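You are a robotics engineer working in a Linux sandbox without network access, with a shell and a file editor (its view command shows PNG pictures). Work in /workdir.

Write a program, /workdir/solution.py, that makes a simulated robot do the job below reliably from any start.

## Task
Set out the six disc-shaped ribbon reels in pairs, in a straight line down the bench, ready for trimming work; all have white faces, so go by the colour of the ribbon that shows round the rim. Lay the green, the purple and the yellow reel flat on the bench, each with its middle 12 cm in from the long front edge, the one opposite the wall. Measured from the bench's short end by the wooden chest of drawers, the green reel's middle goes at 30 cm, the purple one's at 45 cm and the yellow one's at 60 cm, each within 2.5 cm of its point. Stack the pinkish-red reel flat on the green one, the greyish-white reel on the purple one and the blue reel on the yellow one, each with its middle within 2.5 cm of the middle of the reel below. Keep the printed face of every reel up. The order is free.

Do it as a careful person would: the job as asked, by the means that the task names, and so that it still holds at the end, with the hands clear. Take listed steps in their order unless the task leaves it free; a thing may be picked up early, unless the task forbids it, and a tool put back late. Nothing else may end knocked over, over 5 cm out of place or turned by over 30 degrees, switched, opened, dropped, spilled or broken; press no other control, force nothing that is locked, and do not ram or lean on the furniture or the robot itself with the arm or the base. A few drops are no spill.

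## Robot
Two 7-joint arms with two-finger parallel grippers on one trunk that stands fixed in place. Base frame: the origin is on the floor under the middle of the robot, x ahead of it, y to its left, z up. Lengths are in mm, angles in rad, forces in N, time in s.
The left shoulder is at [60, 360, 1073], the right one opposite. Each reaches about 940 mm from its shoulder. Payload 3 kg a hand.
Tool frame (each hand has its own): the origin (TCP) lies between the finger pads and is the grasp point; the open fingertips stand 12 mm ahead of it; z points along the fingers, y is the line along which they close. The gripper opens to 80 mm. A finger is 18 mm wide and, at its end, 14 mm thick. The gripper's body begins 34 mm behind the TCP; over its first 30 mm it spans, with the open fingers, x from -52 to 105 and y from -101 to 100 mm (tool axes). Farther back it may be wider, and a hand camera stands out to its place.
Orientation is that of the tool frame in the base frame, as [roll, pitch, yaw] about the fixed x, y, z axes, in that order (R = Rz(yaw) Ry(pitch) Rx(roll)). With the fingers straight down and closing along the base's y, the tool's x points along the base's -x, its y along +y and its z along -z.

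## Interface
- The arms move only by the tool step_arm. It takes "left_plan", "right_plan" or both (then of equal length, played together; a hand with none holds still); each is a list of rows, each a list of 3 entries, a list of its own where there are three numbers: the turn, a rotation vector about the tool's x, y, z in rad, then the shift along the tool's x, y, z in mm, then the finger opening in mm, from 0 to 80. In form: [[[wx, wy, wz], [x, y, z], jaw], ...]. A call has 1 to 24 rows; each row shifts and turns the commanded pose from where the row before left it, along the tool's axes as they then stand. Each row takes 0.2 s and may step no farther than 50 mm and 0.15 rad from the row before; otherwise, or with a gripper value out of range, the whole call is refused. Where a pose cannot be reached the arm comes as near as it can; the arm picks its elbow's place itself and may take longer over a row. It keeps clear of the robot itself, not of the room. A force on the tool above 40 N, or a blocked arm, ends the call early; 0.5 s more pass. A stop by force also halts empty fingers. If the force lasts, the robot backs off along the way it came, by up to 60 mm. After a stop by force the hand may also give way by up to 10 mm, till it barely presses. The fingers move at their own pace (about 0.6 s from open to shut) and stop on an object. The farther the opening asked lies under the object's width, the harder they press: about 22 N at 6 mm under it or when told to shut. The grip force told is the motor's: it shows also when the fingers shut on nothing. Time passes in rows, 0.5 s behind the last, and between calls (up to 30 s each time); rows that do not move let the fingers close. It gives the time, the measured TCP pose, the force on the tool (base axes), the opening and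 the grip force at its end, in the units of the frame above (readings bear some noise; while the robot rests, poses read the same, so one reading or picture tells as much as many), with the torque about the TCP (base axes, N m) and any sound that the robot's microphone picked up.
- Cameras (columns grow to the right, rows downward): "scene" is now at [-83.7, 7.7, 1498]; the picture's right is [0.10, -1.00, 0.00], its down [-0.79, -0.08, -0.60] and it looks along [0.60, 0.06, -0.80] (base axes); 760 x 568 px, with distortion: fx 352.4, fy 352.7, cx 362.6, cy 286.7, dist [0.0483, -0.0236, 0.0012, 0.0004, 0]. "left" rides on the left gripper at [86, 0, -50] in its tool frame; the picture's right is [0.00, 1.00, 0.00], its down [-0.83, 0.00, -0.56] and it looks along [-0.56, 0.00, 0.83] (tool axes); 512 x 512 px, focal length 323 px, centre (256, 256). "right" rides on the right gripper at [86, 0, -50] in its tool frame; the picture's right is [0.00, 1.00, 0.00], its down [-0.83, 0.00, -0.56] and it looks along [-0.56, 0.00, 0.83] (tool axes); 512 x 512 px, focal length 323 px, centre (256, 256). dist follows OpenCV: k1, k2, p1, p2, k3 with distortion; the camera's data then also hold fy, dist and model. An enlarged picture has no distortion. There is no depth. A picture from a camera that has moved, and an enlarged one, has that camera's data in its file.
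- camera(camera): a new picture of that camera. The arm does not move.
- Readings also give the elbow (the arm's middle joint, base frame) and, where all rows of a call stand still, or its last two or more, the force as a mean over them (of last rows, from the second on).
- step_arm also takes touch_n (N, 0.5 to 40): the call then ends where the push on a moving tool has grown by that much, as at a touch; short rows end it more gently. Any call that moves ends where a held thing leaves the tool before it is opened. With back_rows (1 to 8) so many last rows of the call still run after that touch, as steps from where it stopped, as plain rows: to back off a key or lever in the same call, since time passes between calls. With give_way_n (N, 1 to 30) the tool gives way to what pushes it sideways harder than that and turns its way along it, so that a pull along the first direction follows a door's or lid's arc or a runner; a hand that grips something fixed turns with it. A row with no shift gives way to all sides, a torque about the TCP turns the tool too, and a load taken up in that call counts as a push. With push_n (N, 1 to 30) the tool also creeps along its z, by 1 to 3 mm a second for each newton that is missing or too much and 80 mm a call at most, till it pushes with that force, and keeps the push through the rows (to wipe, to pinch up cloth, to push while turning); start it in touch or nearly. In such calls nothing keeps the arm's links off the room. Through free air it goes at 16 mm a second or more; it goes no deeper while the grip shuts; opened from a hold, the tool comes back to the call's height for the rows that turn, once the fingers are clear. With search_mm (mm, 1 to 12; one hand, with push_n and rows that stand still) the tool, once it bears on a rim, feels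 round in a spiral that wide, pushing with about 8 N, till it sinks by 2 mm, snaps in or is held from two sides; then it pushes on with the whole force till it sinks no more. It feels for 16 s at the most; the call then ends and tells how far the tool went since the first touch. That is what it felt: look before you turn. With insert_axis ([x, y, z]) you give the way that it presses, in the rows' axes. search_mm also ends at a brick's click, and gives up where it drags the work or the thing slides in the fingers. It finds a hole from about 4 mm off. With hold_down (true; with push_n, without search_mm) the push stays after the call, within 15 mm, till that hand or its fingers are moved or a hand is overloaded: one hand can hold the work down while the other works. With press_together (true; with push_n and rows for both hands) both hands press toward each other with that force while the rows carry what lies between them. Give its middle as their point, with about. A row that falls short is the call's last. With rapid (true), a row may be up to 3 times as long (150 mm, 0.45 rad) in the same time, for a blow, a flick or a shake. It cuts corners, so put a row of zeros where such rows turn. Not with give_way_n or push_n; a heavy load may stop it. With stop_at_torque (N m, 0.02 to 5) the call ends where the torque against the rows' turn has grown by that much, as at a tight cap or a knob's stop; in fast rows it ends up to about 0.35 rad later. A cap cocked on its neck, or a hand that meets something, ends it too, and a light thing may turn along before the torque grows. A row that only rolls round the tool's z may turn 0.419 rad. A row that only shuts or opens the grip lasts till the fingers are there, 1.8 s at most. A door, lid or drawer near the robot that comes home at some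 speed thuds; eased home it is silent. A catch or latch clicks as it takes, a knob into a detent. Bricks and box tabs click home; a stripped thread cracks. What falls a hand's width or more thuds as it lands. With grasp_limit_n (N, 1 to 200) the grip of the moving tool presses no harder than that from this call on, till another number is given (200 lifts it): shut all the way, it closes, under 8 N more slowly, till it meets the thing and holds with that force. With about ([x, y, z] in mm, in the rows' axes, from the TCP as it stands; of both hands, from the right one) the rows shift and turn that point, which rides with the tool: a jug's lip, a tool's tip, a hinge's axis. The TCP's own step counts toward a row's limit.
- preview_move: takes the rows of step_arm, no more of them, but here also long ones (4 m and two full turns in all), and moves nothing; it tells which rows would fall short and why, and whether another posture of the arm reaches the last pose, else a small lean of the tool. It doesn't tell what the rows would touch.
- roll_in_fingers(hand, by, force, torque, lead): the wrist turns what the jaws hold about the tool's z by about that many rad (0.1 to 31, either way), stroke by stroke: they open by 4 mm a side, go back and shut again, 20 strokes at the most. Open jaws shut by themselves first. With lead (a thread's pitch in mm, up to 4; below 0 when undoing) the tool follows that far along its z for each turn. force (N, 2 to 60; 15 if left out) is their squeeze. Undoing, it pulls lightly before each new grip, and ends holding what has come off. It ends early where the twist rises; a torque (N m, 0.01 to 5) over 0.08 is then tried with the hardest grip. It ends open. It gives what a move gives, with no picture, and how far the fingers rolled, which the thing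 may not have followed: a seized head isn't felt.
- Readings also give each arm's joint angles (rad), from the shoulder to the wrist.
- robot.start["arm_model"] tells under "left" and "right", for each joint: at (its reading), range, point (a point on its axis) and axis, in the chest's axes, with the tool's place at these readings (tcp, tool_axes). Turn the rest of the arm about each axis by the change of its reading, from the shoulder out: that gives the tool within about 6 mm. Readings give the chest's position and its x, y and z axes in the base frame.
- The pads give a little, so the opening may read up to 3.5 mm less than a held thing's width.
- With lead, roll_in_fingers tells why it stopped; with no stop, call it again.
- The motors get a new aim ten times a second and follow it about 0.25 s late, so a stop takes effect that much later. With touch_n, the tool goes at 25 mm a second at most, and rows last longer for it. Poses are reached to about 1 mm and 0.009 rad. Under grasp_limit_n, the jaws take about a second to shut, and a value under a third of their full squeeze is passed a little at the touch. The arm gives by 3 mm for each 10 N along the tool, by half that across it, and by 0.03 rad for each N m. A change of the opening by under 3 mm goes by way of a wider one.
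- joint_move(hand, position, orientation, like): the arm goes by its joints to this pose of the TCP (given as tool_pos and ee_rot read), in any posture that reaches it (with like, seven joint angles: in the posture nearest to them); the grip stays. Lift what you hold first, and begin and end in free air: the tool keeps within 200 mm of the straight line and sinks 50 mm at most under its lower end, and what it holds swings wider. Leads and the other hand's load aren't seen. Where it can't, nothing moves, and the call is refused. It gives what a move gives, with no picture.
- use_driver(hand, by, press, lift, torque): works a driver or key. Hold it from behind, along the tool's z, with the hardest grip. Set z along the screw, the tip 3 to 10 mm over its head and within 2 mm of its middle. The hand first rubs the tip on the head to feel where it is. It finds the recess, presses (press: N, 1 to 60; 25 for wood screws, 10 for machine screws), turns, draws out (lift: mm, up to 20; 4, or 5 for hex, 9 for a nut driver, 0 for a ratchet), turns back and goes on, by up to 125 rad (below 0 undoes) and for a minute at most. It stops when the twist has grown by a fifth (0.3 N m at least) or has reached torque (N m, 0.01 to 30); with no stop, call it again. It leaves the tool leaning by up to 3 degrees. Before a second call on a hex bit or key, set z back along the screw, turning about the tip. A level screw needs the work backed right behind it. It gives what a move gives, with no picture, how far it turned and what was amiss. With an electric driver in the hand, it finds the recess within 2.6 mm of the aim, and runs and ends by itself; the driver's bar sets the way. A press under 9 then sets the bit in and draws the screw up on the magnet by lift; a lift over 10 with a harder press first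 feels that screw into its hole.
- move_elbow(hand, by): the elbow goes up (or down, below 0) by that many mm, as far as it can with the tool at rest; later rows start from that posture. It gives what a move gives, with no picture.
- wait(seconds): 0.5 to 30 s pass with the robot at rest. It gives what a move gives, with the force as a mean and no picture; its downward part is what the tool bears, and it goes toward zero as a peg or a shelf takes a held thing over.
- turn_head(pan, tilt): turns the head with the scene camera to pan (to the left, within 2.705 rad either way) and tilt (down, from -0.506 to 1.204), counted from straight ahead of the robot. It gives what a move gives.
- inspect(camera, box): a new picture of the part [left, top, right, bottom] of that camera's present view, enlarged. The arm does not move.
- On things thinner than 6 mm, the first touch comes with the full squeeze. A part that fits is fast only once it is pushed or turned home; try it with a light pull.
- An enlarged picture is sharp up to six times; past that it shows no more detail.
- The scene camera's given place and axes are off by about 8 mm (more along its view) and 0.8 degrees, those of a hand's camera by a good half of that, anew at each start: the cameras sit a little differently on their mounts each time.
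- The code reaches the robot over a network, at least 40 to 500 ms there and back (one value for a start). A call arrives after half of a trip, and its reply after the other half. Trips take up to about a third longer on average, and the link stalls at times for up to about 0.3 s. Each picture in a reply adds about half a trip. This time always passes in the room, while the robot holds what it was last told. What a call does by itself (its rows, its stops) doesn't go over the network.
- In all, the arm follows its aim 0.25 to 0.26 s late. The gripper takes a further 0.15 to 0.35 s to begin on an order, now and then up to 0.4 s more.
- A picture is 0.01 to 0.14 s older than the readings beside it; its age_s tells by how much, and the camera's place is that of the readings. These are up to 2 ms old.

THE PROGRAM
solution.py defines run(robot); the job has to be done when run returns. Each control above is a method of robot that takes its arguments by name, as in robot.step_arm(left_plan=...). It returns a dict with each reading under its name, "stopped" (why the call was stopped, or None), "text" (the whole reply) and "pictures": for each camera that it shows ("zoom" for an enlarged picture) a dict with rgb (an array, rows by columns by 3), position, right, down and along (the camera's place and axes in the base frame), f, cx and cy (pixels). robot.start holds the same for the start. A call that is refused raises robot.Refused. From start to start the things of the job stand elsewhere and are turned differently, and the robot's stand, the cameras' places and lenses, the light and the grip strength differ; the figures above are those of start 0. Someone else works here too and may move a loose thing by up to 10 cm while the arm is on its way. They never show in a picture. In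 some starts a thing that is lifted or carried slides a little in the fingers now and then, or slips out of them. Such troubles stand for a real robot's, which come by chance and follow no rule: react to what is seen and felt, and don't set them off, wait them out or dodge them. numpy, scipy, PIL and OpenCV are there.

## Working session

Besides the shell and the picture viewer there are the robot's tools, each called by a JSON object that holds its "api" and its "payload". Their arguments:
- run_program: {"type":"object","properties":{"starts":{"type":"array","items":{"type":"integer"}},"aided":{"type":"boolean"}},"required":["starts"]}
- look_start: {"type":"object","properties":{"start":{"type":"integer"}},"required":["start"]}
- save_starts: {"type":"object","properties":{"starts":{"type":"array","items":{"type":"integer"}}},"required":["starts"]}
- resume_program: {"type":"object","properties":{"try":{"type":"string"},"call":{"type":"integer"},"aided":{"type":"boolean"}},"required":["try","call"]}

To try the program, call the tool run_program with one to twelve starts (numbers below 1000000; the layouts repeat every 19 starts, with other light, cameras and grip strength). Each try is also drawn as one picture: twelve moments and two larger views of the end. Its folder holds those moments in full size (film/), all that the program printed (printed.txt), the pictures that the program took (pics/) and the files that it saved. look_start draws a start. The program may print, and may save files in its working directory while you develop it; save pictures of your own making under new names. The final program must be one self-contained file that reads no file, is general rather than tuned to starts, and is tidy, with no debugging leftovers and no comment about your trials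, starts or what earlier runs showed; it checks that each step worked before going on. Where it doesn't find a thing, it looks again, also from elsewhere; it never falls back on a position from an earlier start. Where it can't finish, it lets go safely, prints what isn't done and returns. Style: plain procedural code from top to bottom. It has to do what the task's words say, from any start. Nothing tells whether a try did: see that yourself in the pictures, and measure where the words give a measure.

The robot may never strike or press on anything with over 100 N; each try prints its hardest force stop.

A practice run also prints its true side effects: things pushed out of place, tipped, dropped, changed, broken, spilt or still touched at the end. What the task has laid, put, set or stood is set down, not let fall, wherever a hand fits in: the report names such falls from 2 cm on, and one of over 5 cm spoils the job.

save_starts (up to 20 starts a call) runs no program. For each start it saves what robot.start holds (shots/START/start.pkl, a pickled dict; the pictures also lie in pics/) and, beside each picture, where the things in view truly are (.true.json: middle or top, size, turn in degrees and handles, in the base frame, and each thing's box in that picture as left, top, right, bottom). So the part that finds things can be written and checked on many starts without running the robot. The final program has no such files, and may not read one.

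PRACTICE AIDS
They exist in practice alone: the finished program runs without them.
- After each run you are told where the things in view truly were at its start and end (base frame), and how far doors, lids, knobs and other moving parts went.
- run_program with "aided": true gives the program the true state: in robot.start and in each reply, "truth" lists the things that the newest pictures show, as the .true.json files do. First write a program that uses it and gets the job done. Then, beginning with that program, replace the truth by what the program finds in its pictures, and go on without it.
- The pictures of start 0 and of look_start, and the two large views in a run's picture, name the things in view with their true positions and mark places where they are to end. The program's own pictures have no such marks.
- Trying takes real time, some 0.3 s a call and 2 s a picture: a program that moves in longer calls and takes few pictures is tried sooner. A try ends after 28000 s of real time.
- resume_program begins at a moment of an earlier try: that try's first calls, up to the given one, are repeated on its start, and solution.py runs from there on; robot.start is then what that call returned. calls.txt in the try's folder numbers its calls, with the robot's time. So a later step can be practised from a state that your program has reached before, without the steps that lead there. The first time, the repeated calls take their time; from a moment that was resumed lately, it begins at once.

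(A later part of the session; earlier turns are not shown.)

View /tmp/v.png

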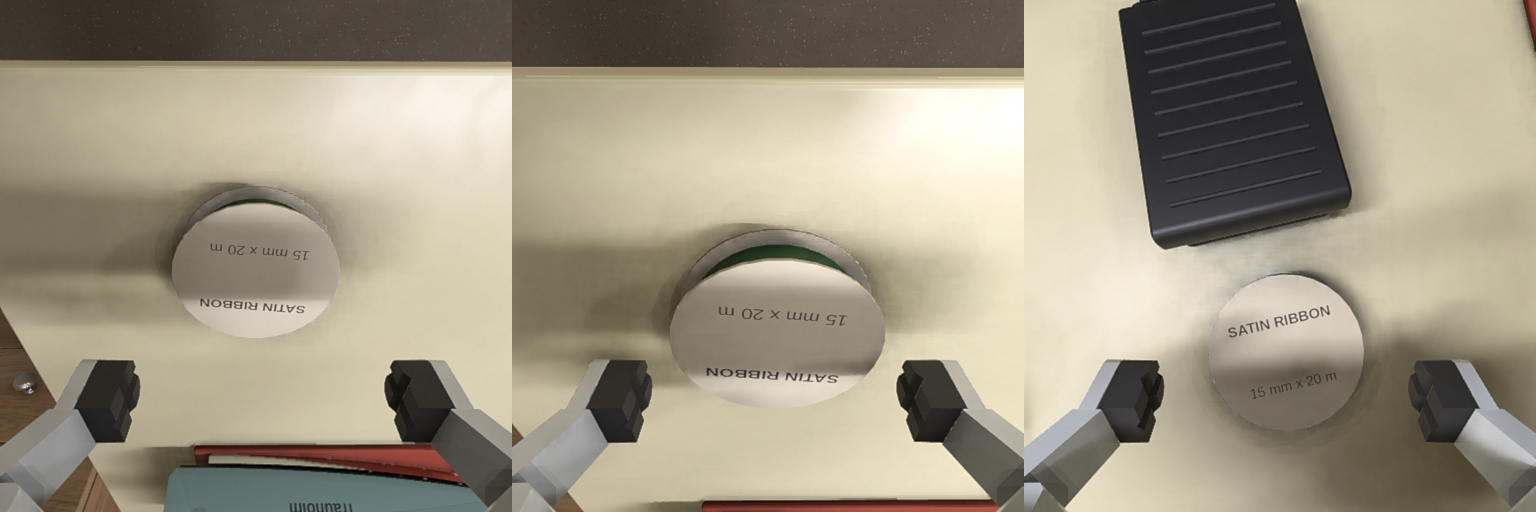

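```bash
cd /workdir && ls && ls dev runs && sed -n 1,330p dev/sol.py
```

```text
dev
pics
runs
shots
solution.py
start0
dev:
a1.py
a3.py
a4.py
collect.py
data.py
hook.py
kin.py
lib0.py
part1.py
q1.py
q2.py
sol.py
t1.py
t2.py
t3.py
t4.py
t5.py
t6.py
t7.py
t8.py
t9.py
v1.py
v2.py
v3.py
vis.py

runs:
002_start0
003_start0
003_start1
004_start1
004_start2
004_start7
005_start12
005_start16
005_start3
005_start5
005_start8
005_start9
009_start31
009_start44
009_start47
009_start50
009_start59
010_start4
010_start6
"""Sets out six ribbon reels in three stacked pairs along the front of the bench.

Lengths are in mm, angles in rad, places in the base frame. A reel is described by its upper
face: a dict with the face's centre and normal and the view in which it was found.
"""
from types import SimpleNamespace

import cv2
import numpy as np
from scipy.ndimage import distance_transform_edt, map_coordinates, median_filter
from scipy.optimize import least_squares, linear_sum_assignment
from scipy.spatial.transform import Rotation
from scipy.stats import siegelslopes

# The job: lower reel, upper reel and distance from the bench's short end.
PAIRS = (("green", "red", 300), ("purple", "grey", 450), ("yellow", "blue", 600))
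FROM_FRONT = 120
TOLERANCE = 10
MOST_MOVES = 30

# The reels. A ribbon's colour is its log redness, blueness and brightness against the white face.
RADIUS, RIBBON_RADIUS, THICK, FLANGE = 36.0, 31.0, 18.4, 0.8
RIBBONS = {"green": (-0.4, -0.17, -1.4), "red": (0.88, -0.25, -1.05), "purple": (0.24, 0.26, -1.45),
           "grey": (0.03, -0.1, -0.65), "yellow": (0.21, -1.0, -1.1), "blue": (-0.29, 0.43, -1.2)}
COLOUR_AXES = np.array([[1, -1, 0], [-0.5, -0.5, 1], [1 / 3, 1 / 3, 1 / 3]])
EDGE_TONES = np.array([[0.33, 0.33, 0.33], [-0.6, -0.6, 1.2], [0.5, -0.5, 0.0]], np.float32)
RIM_POINTS, WELL_SEEN = 72, 0.72

# The space in front of the robot that is searched: its middle and its half sizes.
AREA_MIDDLE, AREA_HALF, AREA_DEPTH = np.array([740.0, 0.0, 800.0]), (290, 680), 60
MAP_CELL = 2

# The robot.
SIDES = {"left": 1, "right": -1}
ARM_LENGTH, WRIST_OFFSET, HAND_LENGTH = 719, 88, 207
OPEN, SHUT = 80, 0
GRIP_DEPTH, HOVER, CARRY_HEIGHT = 1.5, 24, 38
LEANS = np.radians(np.arange(-40, 16, 5))
TURNS = np.radians(np.arange(-200, 111, 10))
HAND_OUTLINE = np.array(
    [(x, side * y, z) for side in (1, -1) for x in (-9, 0, 9)
     for y, z in ((40, 12), (54, 12), (60, -10), (75, -22))]
    + [(x, y, -34) for x in (-52, 105) for y in np.linspace(-100, 100, 13)]
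    + [(x, y, -34) for x in np.linspace(-52, 105, 10) for y in (-100, 100)])
# Views of a reel for calibrating a hand camera: turn, lean and the reel's place in the tool frame.
CALIBRATION_VIEWS = ((0, 0, (-90, 0, 220)), (0.9, 0, (0, 0, 120)), (-0.9, 0, (0, 0, 120)),
                     (0, 0, (-30, 80, 130)), (0, 0, (-30, -80, 130)), (0, 0.3, (20, 0, 90)))
UP = np.array([0.0, 0.0, 1.0])


# ---------------------------------------------------------------- geometry and pictures

def unit(vectors):
    return vectors / np.linalg.norm(vectors, axis=-1, keepdims=True)


def apart(first, second):
    """Distance on the level."""
    return np.linalg.norm((first - second)[..., :2], axis=-1)


def plane_axes(normal):
    first = unit(np.cross([0.0, 1.0, 0.0], normal))
    return np.array([first, np.cross(normal, first)])


def spokes(normal, count=RIM_POINTS):
    angles = np.arange(count) * 2 * np.pi / count
    return np.c_[np.cos(angles), np.sin(angles)] @ plane_axes(normal)


def plane_grid(middle, normal, half, cell):
    steps = np.mgrid[-half[0]:half[0]:cell, -half[1]:half[1]:cell]
    return middle + np.stack(steps, -1) @ plane_axes(normal)


def make_view(picture, fix):
    """A smoothed picture together with its camera, corrected for the mounting error."""
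    axes = np.array([picture["right"], picture["down"], picture["along"]], float)
    rgb = cv2.GaussianBlur(np.asarray(picture["rgb"], np.float32), (0, 0), 0.8)
    return corrected({"given": (np.array(picture["position"], float), axes), "f": picture["f"],
                      "middle": np.array([picture["cx"], picture["cy"]]) - 0.5,
                      "rgb": rgb, "bright": np.percentile(rgb, 90, axis=(0, 1))}, fix)


def corrected(view, fix):
    """fix: the camera's shift and turn in its own axes, and how far bright things bloom (px)."""
    position, axes = view["given"]
    return dict(view, position=position + fix[:3] @ axes, bloom=fix[6],
                axes=Rotation.from_rotvec(fix[3:6]).as_matrix().T @ axes)


def project(view, points):
    local = (points - view["position"]) @ view["axes"].T
    return view["middle"] + view["f"] * local[..., :2] / np.maximum(local[..., 2:], 1.0)


def on_plane(view, pixels, point, normal=UP):
    rays = (pixels - view["middle"]) / view["f"] @ view["axes"][:2] + view["axes"][2]
    return view["position"] + rays * ((point - view["position"]) @ normal / (rays @ normal))[..., None]


def along_sight(view, points, point, normal=UP):
    """Where the camera's lines of sight through the points meet a plane."""
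    return on_plane(view, project(view, points), point, normal)


def in_picture(view, pixels):
    return np.all((pixels >= 3) & (pixels <= np.array(view["rgb"].shape[1::-1]) - 4), axis=-1)


def sample(view, pixels):
    rows = np.clip(pixels, -9, 9999).astype(np.float32).reshape(-1, pixels.shape[-2], 2)
    rgb = cv2.remap(view["rgb"], rows, None, cv2.INTER_LINEAR, borderMode=cv2.BORDER_REPLICATE)
    return rgb.reshape(pixels.shape[:-1] + (3,))


def colour_against(rgb, white):
    return np.log((rgb + 10) / (white + 10)) @ COLOUR_AXES.T


# ---------------------------------------------------------------- finding faces

def ring_peaks(view, middle, normal, half, depth):
    """Places within half of middle, and within depth of its plane, where edges form a reel-sized ring."""
    grid = plane_grid(middle, normal, half, 1)
    pixels = project(view, grid)
    inside = in_picture(view, pixels)
    if inside.sum() < RADIUS ** 2:
        return []
    shown = np.ix_(inside.any(1), inside.any(0))
    grid, pixels, inside = grid[shown], pixels[shown], inside[shown]
    tone = cv2.GaussianBlur(np.log(sample(view, pixels) + 10) @ EDGE_TONES.T, (0, 0), 0.7)
    down, across = np.gradient(tone, axis=(0, 1))
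    slope = down + 1j * across
    field = inside * (slope ** 2).sum(-1) / ((np.abs(slope) ** 2).sum(-1) + 0.015 ** 2)
    size = [cv2.getOptimalDFTSize(n + 50) for n in field.shape]
    spectrum = np.fft.fft2(field, size)
    offset = np.add.outer(np.fft.fftfreq(size[0], 1 / size[0]), 1j * np.fft.fftfreq(size[1], 1 / size[1]))
    distance, turn = np.abs(offset), np.exp(-2j * np.angle(offset))
    spread = min(RADIUS * depth / abs((view["position"] - middle) @ normal), 9.0)
    radii = np.linspace(RADIUS - spread, RADIUS + spread, int(2 * spread / 1.2) + 2)
    scores = []
    for radius in radii:
        ring = np.exp(-np.minimum((distance - radius) ** 2 / 1.5, 50))
        scores.append(np.fft.ifft2(spectrum * np.fft.fft2(turn * ring / ring.sum())).real)
    scores = np.array(scores)[:, :field.shape[0], :field.shape[1]]
    best = scores.max(0)
    peaks = np.argwhere((best > 0.25) & (best >= cv2.dilate(best, np.ones((7, 7)))))
    return [view["position"] + (grid[i, j] - view["position"]) * RADIUS / radii[scores[:, i, j].argmax()]
            for i, j in sorted(peaks, key=lambda peak: -best[tuple(peak)])[:40]]


def outline(view, centre, normal, outward):
    """A face's outline in the picture; on the near side the flange's edge belongs to it."""
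    near = outward @ (view["position"] - centre) > RADIUS
    return project(view, centre + RADIUS * outward - FLANGE * near[:, None] * normal)


def rim_pixels(view, centre, normal, reach):
    """Edge points within reach (px) of the expected outline, with their outward directions."""
    rim = outline(view, centre, normal, spokes(normal))
    ring = project(view, centre + RADIUS * spokes(normal))
    along = unit(np.roll(ring, -1, 0) - np.roll(ring, 1, 0))
    across = along[:, ::-1] * [-1, 1]
    steps = np.arange(-reach - 1, reach + 1.01, 0.25)
    lines = rim[:, None] + steps[:, None] * across[:, None]
    rgb = np.mean([sample(view, lines + k * along[:, None]) for k in (-1, 0, 1)], axis=0)
    tone = rgb / (rgb.mean(1, keepdims=True) + 10) @ EDGE_TONES.T
    slope = np.linalg.norm(tone[:, 4:] - tone[:, :-4], axis=2)
    before, here, after, steps = slope[:, :-2], slope[:, 1:-1], slope[:, 2:], steps[3:-3]
    peak = (here >= before) & (here > after) & (here > 0.012)
    rank = peak * np.minimum(here, 0.06) * np.exp(-(steps / reach) ** 2)
    between = 0.125 * (before - after) / np.minimum(before - 2 * here + after, -1e-6)
    offset = (steps + between)[np.arange(len(rim)), rank.argmax(1)]
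    good = (rank.max(1) > 0) & in_picture(view, rim)
    return (rim + offset[:, None] * across)[good], across[good]


def rim_errors(view, rim, centre, normal):
    pixels, across = rim
    outward = unit(on_plane(view, pixels, centre, normal) - centre)
    return ((pixels - outline(view, centre, normal, outward)) * across).sum(1) - view["bloom"]


def is_white(view, centre, normal, radii, darkest):
    """Whether circles of these radii on a face are white, but for some print."""
    pixels = project(view, centre + np.multiply.outer(radii, spokes(normal)))
    colour = colour_against(sample(view, pixels), view["bright"])
    stained = (np.linalg.norm(colour[..., :2], axis=-1) > 0.3) | (colour[..., 2] < darkest)
    return stained.mean(1).max() < 0.19


def fit_face(view, centre, normal):
    """Fits a face to the edges, with its tilt unless the normal is upright; None if there is no face.

    Its support is the share of the outline that the edges bear out; glare may hide the rest.
    """
    def unpack(pose):
        return pose[:3], unit(np.r_[pose[3:], 1.0]) if tilted else UP

    if not is_white(view, centre, normal, (14, 22, 28), -1.3):
        return None
    tilted = normal[2] < 1
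    pose = np.r_[centre, normal[:2] / normal[2]] if tilted else centre
    grain = max(0.7, 0.4 * view["f"] / np.linalg.norm(centre - view["position"]))
    for reach in (5, 3.5, 2.5, 2.5) if tilted else (5, 3.5, 2.5):
        rim = rim_pixels(view, *unpack(pose), reach * grain)
        if len(rim[0]) < RIM_POINTS / 3:
            return None
        pose = least_squares(lambda pose: rim_errors(view, rim, *unpack(pose)), pose, loss="cauchy",
                             f_scale=0.25 * reach * grain, x_scale="jac", max_nfev=8).x
        if np.linalg.norm(pose[:3] - centre) > 60 or unpack(pose)[1][2] < 0.85:
            return None
    centre, normal = unpack(pose)
    close = np.abs(rim_errors(view, rim, centre, normal)) < grain
    around = project(view, centre + (RADIUS + 2) * spokes(normal))
    glare = np.mean((sample(view, around).min(1) > 245) & in_picture(view, around))
    support = close.sum() / RIM_POINTS
    if support < max(WELL_SEEN * (1 - glare), 0.3):
        return None
    if not is_white(view, centre, normal, (20, 25, 29, 33), -0.15 if support < WELL_SEEN else -1.3):
        return None
    return {"centre": centre, "normal": normal, "view": view, "support": support,
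            "rim": (rim[0][close], rim[1][close])}


def distinct(faces):
    """Of faces that cover each other in their pictures, keeps the best: well supported, flat, seen from near."""
    def merit(face):
        distance = np.linalg.norm(face["centre"] - face["view"]["position"])
        return face["support"] + 0.05 * (face["normal"][2] == 1) - distance / 20000

    kept = []
    for face in sorted(faces, key=merit, reverse=True):
        if all(apart(along_sight(face["view"], face["centre"], other["centre"]), other["centre"]) > 50
               for other in kept):
            kept.append(face)
    return kept


def faces_in(view, middle, half, depth, normal=UP):
    faces = [fit_face(view, centre, normal) for centre in ring_peaks(view, middle, normal, half, depth)]
    return distinct([face for face in faces if face and abs(face["centre"][2] - middle[2]) < depth + 15])


def flat_faces(job, view, middle, half):
    """The faces of reels that lie flat on the bench or on each other, set to their exact level."""
    faces = []
    for face in faces_in(view, np.r_[middle[:2], job.bench + 1.5 * THICK], half, 15):
        level = job.bench + THICK * max(round((face["centre"][2] - job.bench) / THICK), 1)
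        leeway = 3.5 + 0.006 * (view["position"][2] - level)
        if abs(face["centre"][2] - level) < leeway or face["support"] < WELL_SEEN:
            faces.append(dict(face, centre=along_sight(view, face["centre"], level * UP)))
    return faces


def leaning_faces(job, view, near):
    """The faces of reels near a place that lean on another reel, none lower than the bench allows."""
    middle = along_sight(view, near, (job.bench + 30) * UP)
    faces = []
    for downhill in spokes(UP, 10):
        for face in faces_in(view, middle, (80, 80), 20, unit(UP + 0.34 * downhill)):
            lowest = job.bench + THICK * face["normal"][2] + RADIUS * np.linalg.norm(face["normal"][:2])
            if face["support"] > WELL_SEEN and face["normal"][2] < 0.995 and -16 < face["centre"][2] - lowest < 25:
                faces.append(dict(face, centre=along_sight(view, face["centre"], max(face["centre"][2], lowest) * UP)))
    return distinct(faces)


# ---------------------------------------------------------------- telling the reels apart

def hidden(view, points, reel):
    """Which of the points a reel hides from the camera; its lower flange is clear."""
    covered = np.zeros(len(points), bool)
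    for depth, radius in ((0, RADIUS), (THICK / 2, RIBBON_RADIUS), (THICK - 2, RIBBON_RADIUS)):
        centre = reel["centre"] - depth * reel["normal"]
        crossing = along_sight(view, points, centre, reel["normal"])
        covered |= (np.linalg.norm(crossing - centre, axis=1) < radius + 2) & ((points - centre) @ reel["normal"] < 0)
    return covered


def ribbon_colours(view, reel, reels):
    """The ribbon's colour in each half of the side that faces the camera, where enough of it shows."""
    centre, normal = reel["centre"], reel["normal"]
    sideways = unit(np.cross(view["position"] - centre, normal))
    face = project(view, centre + 20 * spokes(normal))
    colours = []
    for side in (1, -1):
        angles = side * np.linspace(0.1, 0.95, 10)
        outward = np.c_[np.cos(angles), np.sin(angles)] @ [np.cross(normal, sideways), sideways]
        points = np.concatenate([centre + RIBBON_RADIUS * outward - depth * normal for depth in (9, 11, 13)])
        pixels = project(view, points)
        seen = in_picture(view, pixels) & in_picture(view, face).all()
        seen &= np.linalg.norm(on_plane(view, pixels, centre, normal) - centre, axis=1) > RADIUS + 2.5
        for other in reels:
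            if other is not reel:
                seen &= ~hidden(view, points, other)
        if seen.sum() >= 8:
            white = np.percentile(sample(view, face), 70, axis=0)
            colours.append(colour_against(np.median(sample(view, pixels[seen]), axis=0), white))
    return colours


def name_by_colour(views, group, reels, leeway):
    """Shares out the unused names among the group, each reel by the view that shows its ribbon most plainly."""
    names = [name for name in RIBBONS if all(reel["name"] != name for reel in reels)]
    mismatch = np.full((len(group), len(names)), np.inf)
    for row, reel in enumerate(group):
        readings = [ribbon_colours(view, reel, reels) for view in views]
        halves = max(map(len, readings))
        for colours in readings:
            if colours and len(colours) == halves:
                errors = [np.linalg.norm((np.array(colours) - RIBBONS[name]) * [1, 1, 0.3], axis=1).max() for name in names]
                if min(errors, default=np.inf) < mismatch[row].min(initial=np.inf):
                    mismatch[row] = errors
    for row, column in zip(*linear_sum_assignment(np.minimum(mismatch, 0.7))):
        if mismatch[row, column] < leeway:
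            group[row]["name"] = names[column]


def is_raised(job, reel):
    return reel["centre"][2] > job.bench + THICK + 4 or reel["normal"][2] < 1


def covers(upper, lower):
    return apart(upper["centre"], lower["centre"]) < 2 * RADIUS and upper["centre"][2] > lower["centre"][2] + 4


def reels_from(job, views, faces):
    """The reels with these faces and those that must lie beneath them, named where the colour is plain."""
```

```bash
cd /workdir && sed -n 330,900p dev/sol.py
```

```text
    """The reels with these faces and those that must lie beneath them, named where the colour is plain."""
    tops = [dict(face, name=None) for face in distinct(faces)]
    beneath = [dict(top, normal=UP, centre=np.r_[top["centre"][:2] - 150 * top["normal"][:2], job.bench + THICK])
               for top in tops if is_raised(job, top) and not any(covers(top, other) for other in tops)]
    reels = tops + beneath
    name_by_colour(views, tops, reels, 0.48)
    name_by_colour(views, beneath, reels, 0.35)
    return reels


def all_accounted_for(reels):
    plain = [reel for reel in reels if reel["support"] > WELL_SEEN
             and (reel["name"] or any(covers(other, reel) for other in reels))]
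    return len(plain) >= len(RIBBONS)


# ---------------------------------------------------------------- moving the arms

def shoulder(hand):
    return np.array([60.0, 360.0 * SIDES[hand], 1073.0])


def bearing(hand, point):
    return np.arctan2(*(point - shoulder(hand))[1::-1])


def tool_axes(yaw, lean):
    """Fingers down, turned by yaw and leaning towards that direction, away from the hand's camera."""
    angles = np.stack(np.broadcast_arrays(yaw, -lean), -1)
    axes = Rotation.from_euler("ZY", angles.reshape(-1, 2)).as_matrix() @ np.diag([-1.0, 1.0, -1.0])
    return axes.reshape(angles.shape[:-1] + (3, 3))


def tilt_to(normal):
    return Rotation.align_vectors([normal], [UP])[0].as_matrix() if normal[2] < 1 else np.eye(3)


def yaw_of(hand, position, axes):
    """The tool's yaw, counted so that it lies within the wrist's range."""
    middle = bearing(hand, position) - SIDES[hand] * np.pi / 4
    return middle + (np.arctan2(-axes[0, 1], axes[1, 1]) - middle + np.pi) % (2 * np.pi) - np.pi


def measured(job, hand):
    return (np.array(job.reply[hand + "_tool_pos"], float),
            Rotation.from_euler("xyz", job.reply[hand + "_ee_rot"]).as_matrix())


def poses_between(hand, start, end, shares):
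    """Poses on a straight line, with the turn going the way that the wrist allows."""
    yaws = np.array([yaw_of(hand, *start), yaw_of(hand, *end)])
    first, last = (Rotation.from_rotvec(-yaw * UP) * Rotation.from_matrix(pose[1]) for yaw, pose in zip(yaws, (start, end)))
    tilts = first * Rotation.from_rotvec(np.outer(shares, (first.inv() * last).as_rotvec()))
    turns = Rotation.from_rotvec(np.outer(np.interp(shares, (0, 1), yaws), UP))
    return start[0] + np.outer(shares, end[0] - start[0]), (turns * tilts).as_matrix()


def move(job, hand, position, axes, jaw=OPEN, step=45, rest=0, **options):
    """Moves the tool straight to a pose and rests there for some rows; tells whether nothing stopped it."""
    start, end = job.aim[hand], (np.array(position, float), axes)
    path = Rotation.from_matrix(poses_between(hand, start, end, np.linspace(0, 1, 9))[1])
    turn = 8 * (path[:-1].inv() * path[1:]).magnitude().max()
    count = max(np.linalg.norm(end[0] - start[0]) / step, turn / 0.135)
    pace = np.r_[0.5, np.ones(int(np.ceil(count))), 0.4] if count > 1 else np.ones(1)
    rows, (here, frame) = [], start
    for there, turned in zip(*poses_between(hand, start, end, np.cumsum(pace) / pace.sum())):
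        rows.append([Rotation.from_matrix(frame.T @ turned).as_rotvec().tolist(), (frame.T @ (there - here)).tolist(), jaw])
        here, frame = there, turned
    rows += [[[0, 0, 0], [0, 0, 0], jaw]] * rest
    for first in range(0, len(rows), 24):
        job.reply = job.robot.step_arm(**{hand + "_plan": rows[first:first + 24]}, **options)
        if job.reply["stopped"]:
            job.aim[hand] = measured(job, hand)
            return False
    job.aim[hand] = end
    return True


def shift(job, hand, by, **options):
    position, axes = job.aim[hand]
    return move(job, hand, position + by, axes, **options)


def settle_on(job, hand, position, jaw=OPEN):
    """Takes out the arm's remaining error; tells whether the tool is then at the position."""
    for _ in range(3):
        error = position - measured(job, hand)[0]
        if not 1 < np.linalg.norm(error) < 15 or not shift(job, hand, error, jaw=jaw, rest=1):
            break
    return np.linalg.norm(position - measured(job, hand)[0]) < 3


def staging_point(hand, point):
    """A place in free air, above a point on the bench and nearer to the arm's shoulder."""
    return point + 150 * UP - 90 * unit((point - shoulder(hand)) * [1, 1, 0])


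def park(job, hand):
    """Takes an empty hand off the bench and out of the scene camera's view."""
    if job.aim[hand][0][2] < job.bench + 100:
        shift(job, hand, 45 * UP, step=15)
        move(job, hand, staging_point(hand, job.aim[hand][0]) - 45 * UP, job.aim[hand][1])
    move(job, hand, (380, 600 * SIDES[hand], job.bench + 240), tool_axes(0, 0))


# ---------------------------------------------------------------- looking

def camera_view(job, camera):
    return make_view(job.robot.camera(camera=camera)["pictures"][camera], job.fix[camera])


def scene_views(job):
    """Enlarged, overlapping pictures of the searched area."""
    views = []
    for sideways in (-370, 0, 370):
        pixels = project(job.overview, plane_grid(AREA_MIDDLE + (10, sideways, -20), UP, (251, 271), 10))
        box = np.clip([pixels.min((0, 1)), pixels.max((0, 1))], 0, job.overview["rgb"].shape[1::-1])
        reply = job.robot.inspect(camera="scene", box=box.astype(int).ravel().tolist())
        views.append(make_view(reply["pictures"]["zoom"], job.fix["scene"]))
    return views


def hand_views(job):
    """Slanting pictures of the bench from several places along its front."""
    views = []
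    for hand, side in SIDES.items():
        for sideways in (380, 110):
            move(job, hand, (job.corner[0] - 50, side * sideways, job.bench + 210), tool_axes(0, 0.2), rest=2)
            views.append(camera_view(job, hand))
        park(job, hand)
    return views


def survey(job):
    """Finds the reels with the scene camera, then if need be with the hands' cameras, then also leaning ones."""
    views, faces = [], []
    for take_views in (scene_views, hand_views):
        for view in take_views(job):
            views.append(view)
            faces += flat_faces(job, view, AREA_MIDDLE, AREA_HALF)
        reels = reels_from(job, views, faces)
        if all_accounted_for(reels):
            return reels
    for view in views:
        searched = [face["centre"] for face in faces if face["support"] > 0.9]
        for seed in ring_peaks(view, np.r_[AREA_MIDDLE[:2], job.bench + 1.5 * THICK], UP, AREA_HALF, 15):
            if all(apart(along_sight(view, seed, place), place) > 35 for place in searched):
                searched.append(seed)
                faces += leaning_faces(job, view, seed)
    return reels_from(job, views, faces)


def look_closely(job, hand, reel):
    """The reel's face as the hand's camera shows it now; None if it isn't where it was seen."""
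    def same(faces):
        return [face for face in faces if face["support"] > 0.6 and
                apart(along_sight(reel["view"], face["centre"], reel["centre"]), reel["centre"]) < 14]

    view = camera_view(job, hand)
    if reel["normal"][2] == 1:
        faces = flat_faces(job, view, reel["centre"], (110, 110))
    else:
        faces = faces_in(view, reel["centre"], (90, 90), 12, reel["normal"])
    faces = same(faces) or same(leaning_faces(job, view, reel["centre"]))
    return faces[0] if faces else None


# ---------------------------------------------------------------- measuring cameras and bench

def adjust_camera(faces, owners, places, freedom):
    """Finds a camera's mounting error and the places, all on one level, of the faces that it saw."""
    def moved(x):
        return places + np.c_[x[8:].reshape(-1, 2), np.full(len(places), x[7])]

    def errors(x):
        return [rim_errors(corrected(face["view"], x[:7]), face["rim"], moved(x)[owner], UP)
                for face, owner in zip(faces, owners)]

    priors = np.r_[8, 8, 14, 0.016, 0.016, 0.016, 0.4, np.full(1 + 2 * len(places), freedom)]
    x = np.zeros(len(priors))
    for loss in ("soft_l1", "cauchy"):
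        x = least_squares(lambda x: np.concatenate([0.4 * e for e in errors(x)] + [x / priors]), x,
                          loss=loss, f_scale=0.6, x_scale=priors, max_nfev=25).x
    return x[:7], moved(x), np.array([np.median(np.abs(e)) < 0.8 for e in errors(x)])


def rough_faces(views):
    return [face for view in views for face in faces_in(view, AREA_MIDDLE, AREA_HALF, AREA_DEPTH)]


def calibrate_hand(job, hand, near):
    """Calibrates a hand's camera on the reels around a place; gives their exact places, or none if it fails."""
    faces, owners, places = [], [], []
    for turn, lean, offset in CALIBRATION_VIEWS:
        axes = tool_axes(bearing(hand, near) + turn, lean)
        if not move(job, hand, near - axes @ offset, axes, rest=2):
            break
        faces += [face for face in faces_in(camera_view(job, hand), near, (230, 230), 30) if face["support"] > 0.8]
    park(job, hand)
    for face in faces:
        if all(apart(face["centre"], place) > 35 for place in places):
            places.append(np.r_[face["centre"][:2], np.median([other["centre"][2] for other in faces])])
        owners.append(apart(np.array(places), face["centre"]).argmin())
    if len(faces) < 5:
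        return []
    job.fix[hand], places, fits = adjust_camera(faces, owners, np.array(places), 50)
    sightings = np.bincount(owners, fits)
    return list(places[sightings >= 2]) if sightings.max() >= 5 else []


def calibrate(job):
    """Calibrates both hands' cameras and by them the scene camera, and finds the bench's height."""
    seeds = rough_faces(scene_views(job)) or rough_faces(hand_views(job))
    if not seeds:
        return False
    level = np.median([face["centre"][2] for face in seeds]) * UP
    seeds = [along_sight(face["view"], face["centre"], level) for face in seeds]
    job.bench = level[2] - THICK
    places = []
    for hand in SIDES:
        found = calibrate_hand(job, hand, min(seeds, key=lambda seed: apart(seed, shoulder(hand))))
        if not found:
            return False
        places += found
    places = np.array(places)
    places[:, 2] = places[:, 2].mean()
    job.bench = places[0, 2] - THICK
    faces, owners = [], []
    for face in rough_faces(scene_views(job)):
        distances = apart(places, along_sight(face["view"], face["centre"], places[0]))
        if distances.min() < 45:
            faces.append(face)
            owners.append(distances.argmin())
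    if len(set(owners)) < 3:
        return False
    job.fix["scene"], _, fits = adjust_camera(faces, owners, places, 0.7)
    return len(set(np.array(owners)[fits])) >= 3


def edge_map(job, views, reels):
    """The bench from above: a grid on its top, and where that shows an edge which is no reel's."""
    grid = plane_grid(np.r_[AREA_MIDDLE[:2], job.bench], UP, AREA_HALF, MAP_CELL)
    edges, shown = np.zeros((2, *grid.shape[:2]), bool)
    for view in views:
        pixels = project(view, grid)
        tones = 45 * np.log(sample(view, pixels) + 10)
        edges |= (cv2.Canny(tones.astype(np.uint8), 14, 22) > 0) & in_picture(view, pixels)
        shown |= in_picture(view, pixels)
    for reel in reels:
        for place in (reel["centre"], along_sight(views[0], reel["centre"], job.bench * UP)):
            edges &= apart(grid, place) > RADIUS + 12
    return grid, edges | ~shown


def measure_bench(job):
    """Finds the bench's front corner by the chest of drawers, and where other things stand on it."""
    reels = survey(job)
    if len(reels) < 3:
        return False
    grid, edges = edge_map(job, scene_views(job), reels)
    x, y = grid[..., 0], grid[..., 1]
    middle = np.median([reel["centre"] for reel in reels], axis=0)
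    front = np.where(edges & (x < middle[0]), x, 0).max(0)
    shown = (front > 0) & (np.abs(y[0] - middle[1] + 150) < 400)
    if shown.sum() < 200:
        return False
    slope, offset = siegelslopes(front[shown], y[0, shown])
    job.inward, job.lengthwise = unit(np.array([[1, -slope, 0], [slope, 1, 0]]))
    origin = np.array([offset, 0, job.bench])
    inward, lengthwise = (grid - origin) @ job.inward, (grid - origin) @ job.lengthwise
    beyond_reels = y < min(reel["centre"][1] for reel in reels)
    ends = np.where(edges & beyond_reels & (inward > 15) & (inward < 200), lengthwise, -np.inf).max(1)
    ends = ends[np.isfinite(ends)]
    straight = np.mean(np.abs(front - slope * y[0] - offset)[shown] < 4) > 0.7
    if not straight or len(ends) < 40 or np.mean(np.abs(ends - np.median(ends)) < 4) < 0.7:
        return False
    job.corner = origin + np.median(ends) * job.lengthwise
    taken = np.maximum.accumulate(edges & (inward > 15) & (lengthwise > np.median(ends) + 10), axis=0)
    taken = median_filter(taken, (1, 11))
    job.clutter = MAP_CELL * (distance_transform_edt(~taken) - distance_transform_edt(taken))
    return True


def bench_point(job, from_front, from_end):
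    """The centre of the face of a reel that lies on the bench there."""
    return job.corner + from_front * job.inward + from_end * job.lengthwise + THICK * UP


# ---------------------------------------------------------------- planning

def from_clutter(job, points):
    """Distance on the level from the other things on the bench; below zero among them."""
    cells = (points[..., :2] - AREA_MIDDLE[:2] + AREA_HALF) / MAP_CELL
    return map_coordinates(job.clutter, np.moveaxis(cells, -1, 0), order=1, mode="nearest")


def pose_costs(job, hand, positions, axes, reels):
    """How near poses come to the end of the arm's reach and to other things; infinite where they fail."""
    wrist = positions - HAND_LENGTH * axes[..., 2] - shoulder(hand)
    along = (wrist * axes[..., 2]).sum(-1)
    spare = ARM_LENGTH - np.hypot(np.sqrt((wrist ** 2).sum(-1) - along ** 2) - WRIST_OFFSET, along)
    points = positions[..., None, :] + HAND_OUTLINE @ np.swapaxes(axes, -1, -2)
    height = points[..., 2] - job.bench
    gap = np.full(spare.shape, np.inf)
    for reel in reels:
        above = (points - reel["centre"]) @ reel["normal"]
        gap = np.minimum(gap, np.maximum(apart(points, reel["centre"]) - RADIUS, above).min(-1))
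    # The other things' heights are unknown; they are taken to rise steeply from their outline.
    outside = from_clutter(job, points)
    room = np.maximum(outside, outside + (height - 45) / 3).min(-1)
    cost = 2 * np.maximum(30 - spare, 0) + 4 * np.maximum(12 - gap, 0) + 2 * np.maximum(12 - room, 0)
    return np.where((spare > 4) & (gap > 2) & (height.min(-1) > 0.5), cost, np.inf)


def grip_options(job, hand, centre, normal, reels):
    """The tool's axes, relative to a reel there, for every lean and turn, and what each costs."""
    lean, turn = np.meshgrid(LEANS, SIDES[hand] * TURNS, indexing="ij")
    axes = tool_axes(bearing(hand, centre) + turn, lean)
    cost = pose_costs(job, hand, centre - GRIP_DEPTH * normal, tilt_to(normal) @ axes, reels)
    cost += 30 * np.abs(lean) + 4 * np.abs(turn) + 15 * job.misses * job.random.random(cost.shape)
    return axes, np.where((lean == 0) | (np.sign(lean) * np.cos(turn) > 0.6), cost, np.inf)


def plan_carry(job, reel, target, others):
    """The hand, and its axes at both ends, that best take a reel to a target; None if neither can."""
    plans = []
    for hand in SIDES:
        pick_axes, pick = grip_options(job, hand, reel["centre"], reel["normal"], others)
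        place_axes, place = grip_options(job, hand, target, UP, others)
        total = pick.min(1) + place.min(1)
        lean = total.argmin()
        if np.isfinite(total[lean]):
            plans.append(SimpleNamespace(cost=total[lean], hand=hand, reel=reel, target=target, others=others,
                                         pick=pick_axes[lean, pick[lean].argmin()],
                                         place=place_axes[lean, place[lean].argmin()]))
    return min(plans, key=lambda plan: plan.cost, default=None)


def plan_route(job, plan):
    """Poses for a low carry that stays over the bench and, where it can, goes round the other reels."""
    height = job.bench + CARRY_HEIGHT + THICK - GRIP_DEPTH
    start, end = ((np.r_[point[:2], height], axes) for point, axes in
                  ((plan.reel["centre"], plan.pick), (plan.target, plan.place)))
    routes = []
    for position, axes in zip(*poses_between(plan.hand, start, end, np.array([0.25, 0.5, 0.75]))):
        for detour in [np.zeros(3), *np.multiply.outer((30, 60, 100, 140), spokes(UP, 8)).reshape(-1, 3)]:
            route = [start, (position + detour, axes), end]
            legs = [poses_between(plan.hand, *leg, np.linspace(0, 1, 12)) for leg in (route[:2], route[1:])]
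            points, frames = (np.concatenate(part) for part in zip(*legs))
            cost = 0.1 * apart(points[1:], points[:-1]).sum()
            cost += 5 * max(RADIUS + 15 - ((points - job.corner) @ job.inward).min(), 0)
            rise = 0
            for other in plan.others:
                distance = apart(points, other["centre"]).min()
                cost += 2 * max(2 * RADIUS + 15 - distance, 0) * (apart(other["centre"], plan.target) > RADIUS)
                if distance < 2 * RADIUS + 20:
                    top = other["centre"][2] + RADIUS * np.linalg.norm(other["normal"][:2])
                    rise = max(rise, top + 11 - job.bench - CARRY_HEIGHT)
            cost += np.minimum(pose_costs(job, plan.hand, points + rise * UP, frames, plan.others), 500).mean()
            routes.append((cost, [(position + rise * UP, axes) for position, axes in route]))
    return min(routes, key=lambda route: route[0])[1]


def goal_of(job, name):
    return next(bench_point(job, FROM_FRONT, from_end) for *pair, from_end in PAIRS if name in pair)


def target_of(job, name, named):
    """Where a reel's face belongs; None for an upper reel whose partner isn't in place."""
    lower = next(pair[0] for pair in PAIRS if name in pair)
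    if name == lower:
        return goal_of(job, name)
    return named[lower]["centre"] + THICK * UP if in_place(job, lower, named) else None


def in_place(job, name, named):
    target = target_of(job, name, named)
    return (name in named and target is not None and named[name]["normal"][2] == 1
            and np.linalg.norm(named[name]["centre"] - target) < TOLERANCE)


def unfinished(job, reels):
    named = {reel["name"]: reel for reel in reels}
    return [name for pair in PAIRS for name in pair[:2] if not in_place(job, name, named)]


def spare_spots(job, reel, reels, keep_clear):
    """Free places on the bench for a reel, the handiest first."""
    spots = np.array([bench_point(job, x, y) for x in range(70, 200, 30) for y in range(90, 1000, 30)])
    goal = goal_of(job, reel["name"]) if reel["name"] else reel["centre"]
    free = from_clutter(job, spots) > RADIUS + 30
    for place in [goal, keep_clear] + [other["centre"] for other in reels]:
        free &= apart(spots, place) > 105
    cost = apart(spots, goal) + 0.5 * apart(spots, reel["centre"])
    cost += 100 * np.any([apart(spots, goal_of(job, pair[0])) < 105 for pair in PAIRS], axis=0)
    return spots[free][cost[free].argsort()]


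def helpful_moves(job, reels):
    """Moves (reel, target) that would further the job, in the order in which they should be tried."""
    def aside(group, keep_clear):
        return [(reel, spot) for reel in group for spot in spare_spots(job, reel, reels, keep_clear)]

    def near(place, distance, reel):
        return [other for other in movable if other is not reel and apart(other["centre"], place) < distance]

    named, todo = {reel["name"]: reel for reel in reels}, unfinished(job, reels)
    movable = [reel for reel in reels if not any(covers(other, reel) for other in reels)
               and (reel["name"] in todo or not reel["name"] and from_clutter(job, reel["centre"][None])[0] > 20)]
    moves = []
    for reel in movable:
        if is_raised(job, reel):
            moves += aside([reel], reel["centre"])
    for name in todo:
        reel, target = named.get(name), target_of(job, name, named)
        if target is not None and any(other is reel for other in movable):
            in_the_way = near(target, 2 * RADIUS + 15, reel)
            if in_the_way:
                moves += aside(in_the_way, target)
            else:
                moves += [(reel, target)] + aside([reel] + near(reel["centre"], 100, reel), target)
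    for reel in movable:
        if not reel["name"]:
            moves += aside([reel], reel["centre"])
    return moves


def next_plan(job, reels):
    for reel, target in helpful_moves(job, reels):
        plan = plan_carry(job, reel, target, [other for other in reels if other is not reel])
        if plan:
            return plan
    return None


# ---------------------------------------------------------------- handling a reel

def holding(job, hand):
    return abs(job.reply[hand + "_gripper_width"] - 2 * RADIUS + 1.5) < 3.5


def pick_up(job, plan):
    """Lines the fingers up on the reel by the hand's camera and grips it; tells whether it is held."""
    hand = plan.hand
    if not move(job, hand, staging_point(hand, plan.reel["centre"]), tilt_to(plan.reel["normal"]) @ plan.pick):
        return False
    for height in (2.5 * HOVER, HOVER, HOVER, HOVER):
        centre, normal = plan.reel["centre"], plan.reel["normal"]
        hover = centre + (height - GRIP_DEPTH) * normal
        arrived = move(job, hand, hover, tilt_to(normal) @ plan.pick, rest=1, touch_n=6)
        seen = arrived and (height > HOVER or settle_on(job, hand, hover)) and look_closely(job, hand, plan.reel)
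        if not seen:
            return False
        plan.reel = seen
        if height == HOVER and np.linalg.norm(seen["centre"] - centre) < 2.5 and seen["normal"] @ normal > 0.997:
            grip = seen["centre"] - GRIP_DEPTH * normal
            shift(job, hand, grip - measured(job, hand)[0], touch_n=4)
            if (measured(job, hand)[0] - grip) @ normal > 4:
                return False
            shift(job, hand, np.zeros(3), jaw=SHUT)
            return holding(job, hand)
    return False


def follow(job, hand, route):
    """Carries the held reel through the poses; tells whether it came along."""
    for position, axes in route:
        if not (move(job, hand, position, axes, jaw=SHUT, step=22) and holding(job, hand)):
            return False
    return True


def lower_to_touch(job, hand):
    """Lowers the held reel until it rests on something; gives the height of its face as it was gripped."""
    lowest = job.bench + THICK - GRIP_DEPTH - 6
    shift(job, hand, (lowest - measured(job, hand)[0][2]) * UP, jaw=SHUT, touch_n=3)
    return measured(job, hand)[0][2] + GRIP_DEPTH


def let_go(job, hand):
    shift(job, hand, np.zeros(3), jaw=OPEN)
    park(job, hand)


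def carry(job, plan):
    """Takes a reel to its target, or back if something else is there; tells whether it could be gripped."""
    hand = plan.hand
    gripped, resting = pick_up(job, plan), False
    if gripped:
        route = plan_route(job, plan)
        if follow(job, hand, route):
            settle_on(job, hand, route[-1][0], jaw=SHUT)
            resting = holding(job, hand) and lower_to_touch(job, hand) < plan.target[2] + 13
            if holding(job, hand) and not resting:
                follow(job, hand, route[::-1])
        if holding(job, hand) and not resting:
            lower_to_touch(job, hand)
    let_go(job, hand)
    return gripped


# ---------------------------------------------------------------- the job

def prepare(job):
    """Clears the view, calibrates the cameras and measures the bench; tells whether that worked."""
    for hand in SIDES:
        park(job, hand)
    for pan, tilt in ((0.0, 0.72), (-0.15, 0.8), (0.15, 0.64)):
        job.fix = {camera: np.zeros(7) for camera in ("scene", *SIDES)}
        job.robot.turn_head(pan=pan, tilt=tilt)
        job.overview = camera_view(job, "scene")
        if calibrate(job) and measure_bench(job):
            return True
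    return False


def set_out(job):
    """Moves one reel at a time and looks at the result; gives the reels that aren't in place in the end."""
    reels, idle = survey(job), 0
    for _ in range(MOST_MOVES):
        if not unfinished(job, reels) or idle == 3:
            break
        plan = next_plan(job, reels)
        idle = 0 if plan else idle + 1
        if plan:
            job.misses = 0 if carry(job, plan) else job.misses + 1
        reels = survey(job)
    return unfinished(job, reels)


def run(robot):
    job = SimpleNamespace(robot=robot, reply=robot.start, misses=0, random=np.random.default_rng(0),
                          bench=AREA_MIDDLE[2] - THICK, corner=AREA_MIDDLE - (200, 0, 0))
    job.aim = {hand: measured(job, hand) for hand in SIDES}
    try:
        if not prepare(job):
            print("Not done: the reels and the bench could not be measured, so nothing was moved.")
            return
        left_over = set_out(job)
    except robot.Refused as refusal:
        for hand in SIDES:
            if holding(job, hand):
                lower_to_touch(job, hand)
            let_go(job, hand)
        print(f"Not done: the robot refused a call ({refusal}), and the reels may not be in place.")
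        return
    if left_over:
        print("Not done: these reels are not in place: " + ", ".join(left_over))
    else:
        print("Done: all three pairs are in place.")
```

```bash
cd /workdir && cat dev/hook.py && cat dev/data.py && cat dev/t6.py && cat dev/t7.py
```

```text
# ---- development log
import json as _json, time as _time
_LOG = open("log.txt", "w")
def _say(job, *a):
    print(f"{job.reply.get('t', 0):6.0f}", *a, file=_LOG, flush=True)
def _r(v): return np.round(v, 1).tolist()
def _desc(r): return f"{r.get('name')}{_r(r['centre'])}" + (f" n{np.round(r['normal'][:2], 2).tolist()}" if r['normal'][2] < 1 else "") + (f" s{r['support']:.2f}" if r['support'] < 0.9 else "")
def _wrap(name, text):
    f = globals()[name]
    def g(job, *a, **k):
        t0 = _time.process_time()
        out = f(job, *a, **k)
        t = text(job, out, *a)
        if t is not None: _say(job, name, t, f"[{_time.process_time() - t0:.0f}s]" if _time.process_time() - t0 > 4 else "")
        return out
    globals()[name] = g
_wrap("survey", lambda job, out: " ".join(map(_desc, out)))
_wrap("hand_views", lambda job, out: "")
_wrap("calibrate_hand", lambda job, out, hand, near: f"{hand} {_r(out)}")
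_wrap("calibrate", lambda job, out: f"{out} bench {job.bench:.1f}")
_wrap("measure_bench", lambda job, out: f"{out} {_r(job.corner)}")
_wrap("next_plan", lambda job, p, reels: p and f"{p.hand} {_desc(p.reel)} -> {_r(p.target)} cost {p.cost:.0f} lean {np.degrees(np.arccos(-p.pick[2, 2])):.0f} yaw {np.degrees(yaw_of(p.hand, p.reel['centre'], p.pick)):.0f} {np.degrees(yaw_of(p.hand, p.target, p.place)):.0f}" or "none")
_wrap("look_closely", lambda job, out, hand, reel: _desc(out) if out else "NONE")
_wrap("settle_on", lambda job, out, hand, p: None if out else f"FAIL {_r(measured(job, hand)[0] - p)}")
_wrap("pick_up", lambda job, out, p: f"{out} w {job.reply[p.hand + '_gripper_width']} z {job.reply[p.hand + '_tool_pos'][2]}")
_wrap("plan_route", lambda job, out, p: str([_r(x[0]) for x in out]))
_wrap("lower_to_touch", lambda job, out, hand: f"{out:.1f} w {job.reply[hand + '_gripper_width']}")
_wrap("move", lambda job, out, hand, *a: None if out or "changed" in job.reply["stopped"] else "STOP " + job.reply["stopped"][:90])
import json, glob, os, numpy as np
from PIL import Image
def loadpic(path):
    p = json.load(open(path[:-4] + '.json'))
    for k in ('position', 'right', 'down', 'along', 'dist'):
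        if k in p: p[k] = np.array(p[k], float)
    p['rgb'] = np.array(Image.open(path).convert('RGB')); p['path'] = path
    return p
def entries(run):
    log = [e for e in json.load(open(run + '/log.json')) if 'truth' in e]
    pics = [p for p in sorted(glob.glob(run + '/pics/*.png')) if not os.path.basename(p).startswith('000')]
    assert len(log) == len(pics), (run, len(log), len(pics))
    for e, p in zip(log, pics): e['path'] = p
    return log
RUNS = sorted(glob.glob('/workdir/runs/00[459]_start*'))
from data import *; from sol import *
import sol, time, sys, pickle
from multiprocessing import Pool
cv2.setNumThreads(1)
CAL=pickle.load(open('/tmp/cal.pkl','rb'))
def setup(r,k):
    cal=CAL[r]; job=SimpleNamespace(bench=cal['top']-THICK,misses=0,random=np.random.default_rng(0))
    Z=[e for e in entries(r) if e['tag']=='zoom']
    views=[make_view(loadpic(e['path']),cal['scene']) for e in Z[2*k:2*k+2 or None]]
    T={tuple(t['centre']):t for e in Z[2*k:2*k+2 or None] for t in e['truth']if 'tilt' in t}
    strip=[t['top'] for e in Z for t in e['truth'] if 'top' in t][0]
    sol.scene_views=lambda job:views; sol.hand_views=lambda job:[]
    return job,views,list(T.values()),strip
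def one(r):
    job,views,T,strip=setup(r,1); t0=time.time()
    faces=[f for v in views for f in flat_faces(job,v,AREA_MIDDLE,AREA_HALF)]
    reels=reels_from(job,views,faces); t1=time.time()
    sv=sol.survey; sol.survey=lambda job:reels
    ok=measure_bench(job); sol.survey=sv
    print(r[-8:],ok,all_accounted_for(reels),(job.corner-[strip[0]-130,strip[1]-900,780]).round(1),job.lengthwise[0].round(4),[(x['name'],*((x['centre']-job.corner)[:2]).astype(int).tolist()) for x in sorted(reels,key=lambda x:x['centre'][1])],round(t1-t0,1),flush=True)
    grid,edges=edge_map(job,views,reels)
    im=np.zeros(edges.shape+(3,),np.uint8); im[job.clutter<0]=(90,40,40); im[edges]=255
    for x in reels: im[apart(grid,x['centre'])<36]=(0,160,0)
    return im[::-1,::-1]
if __name__=='__main__':
    ims=Pool(2).map(one,RUNS,1)
    Image.fromarray(np.vstack([np.hstack(ims[i:i+2]) for i in (0,2,8,10,12)])).save('/tmp/v.png')
from t6 import *
def two(r):
    n=len([e for e in entries(r) if e['tag']=='zoom'])//2; txt=''
    for k in range(2,n):
        job,views,T,strip=setup(r,k); t0=time.time()
        reels=survey(job); bad=[]
        for x in reels:
            t=min(T,key=lambda t:np.linalg.norm(np.array(t['centre'])+9*UP-x['centre']))
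            d=np.linalg.norm(np.array(t['centre'])+9*x['normal']-x['centre']); tilt=np.degrees(np.arccos(x['normal'][2]))
            if d>4 or t['tilt'] or tilt or not x['name']: bad.append(f"{x['name']} d{d:.0f} tilt {tilt:.0f}/{t['tilt']} s{x['support']:.2f}")
        if bad or not all_accounted_for(reels) or len(reels)!=6: txt+=f"{r[-8:]} {k} n{len(reels)} {all_accounted_for(reels)} t{time.time()-t0:.0f} {bad}\n"
    print(txt,end='',flush=True)
if __name__=='__main__': Pool(2).map(two,RUNS,1)
```

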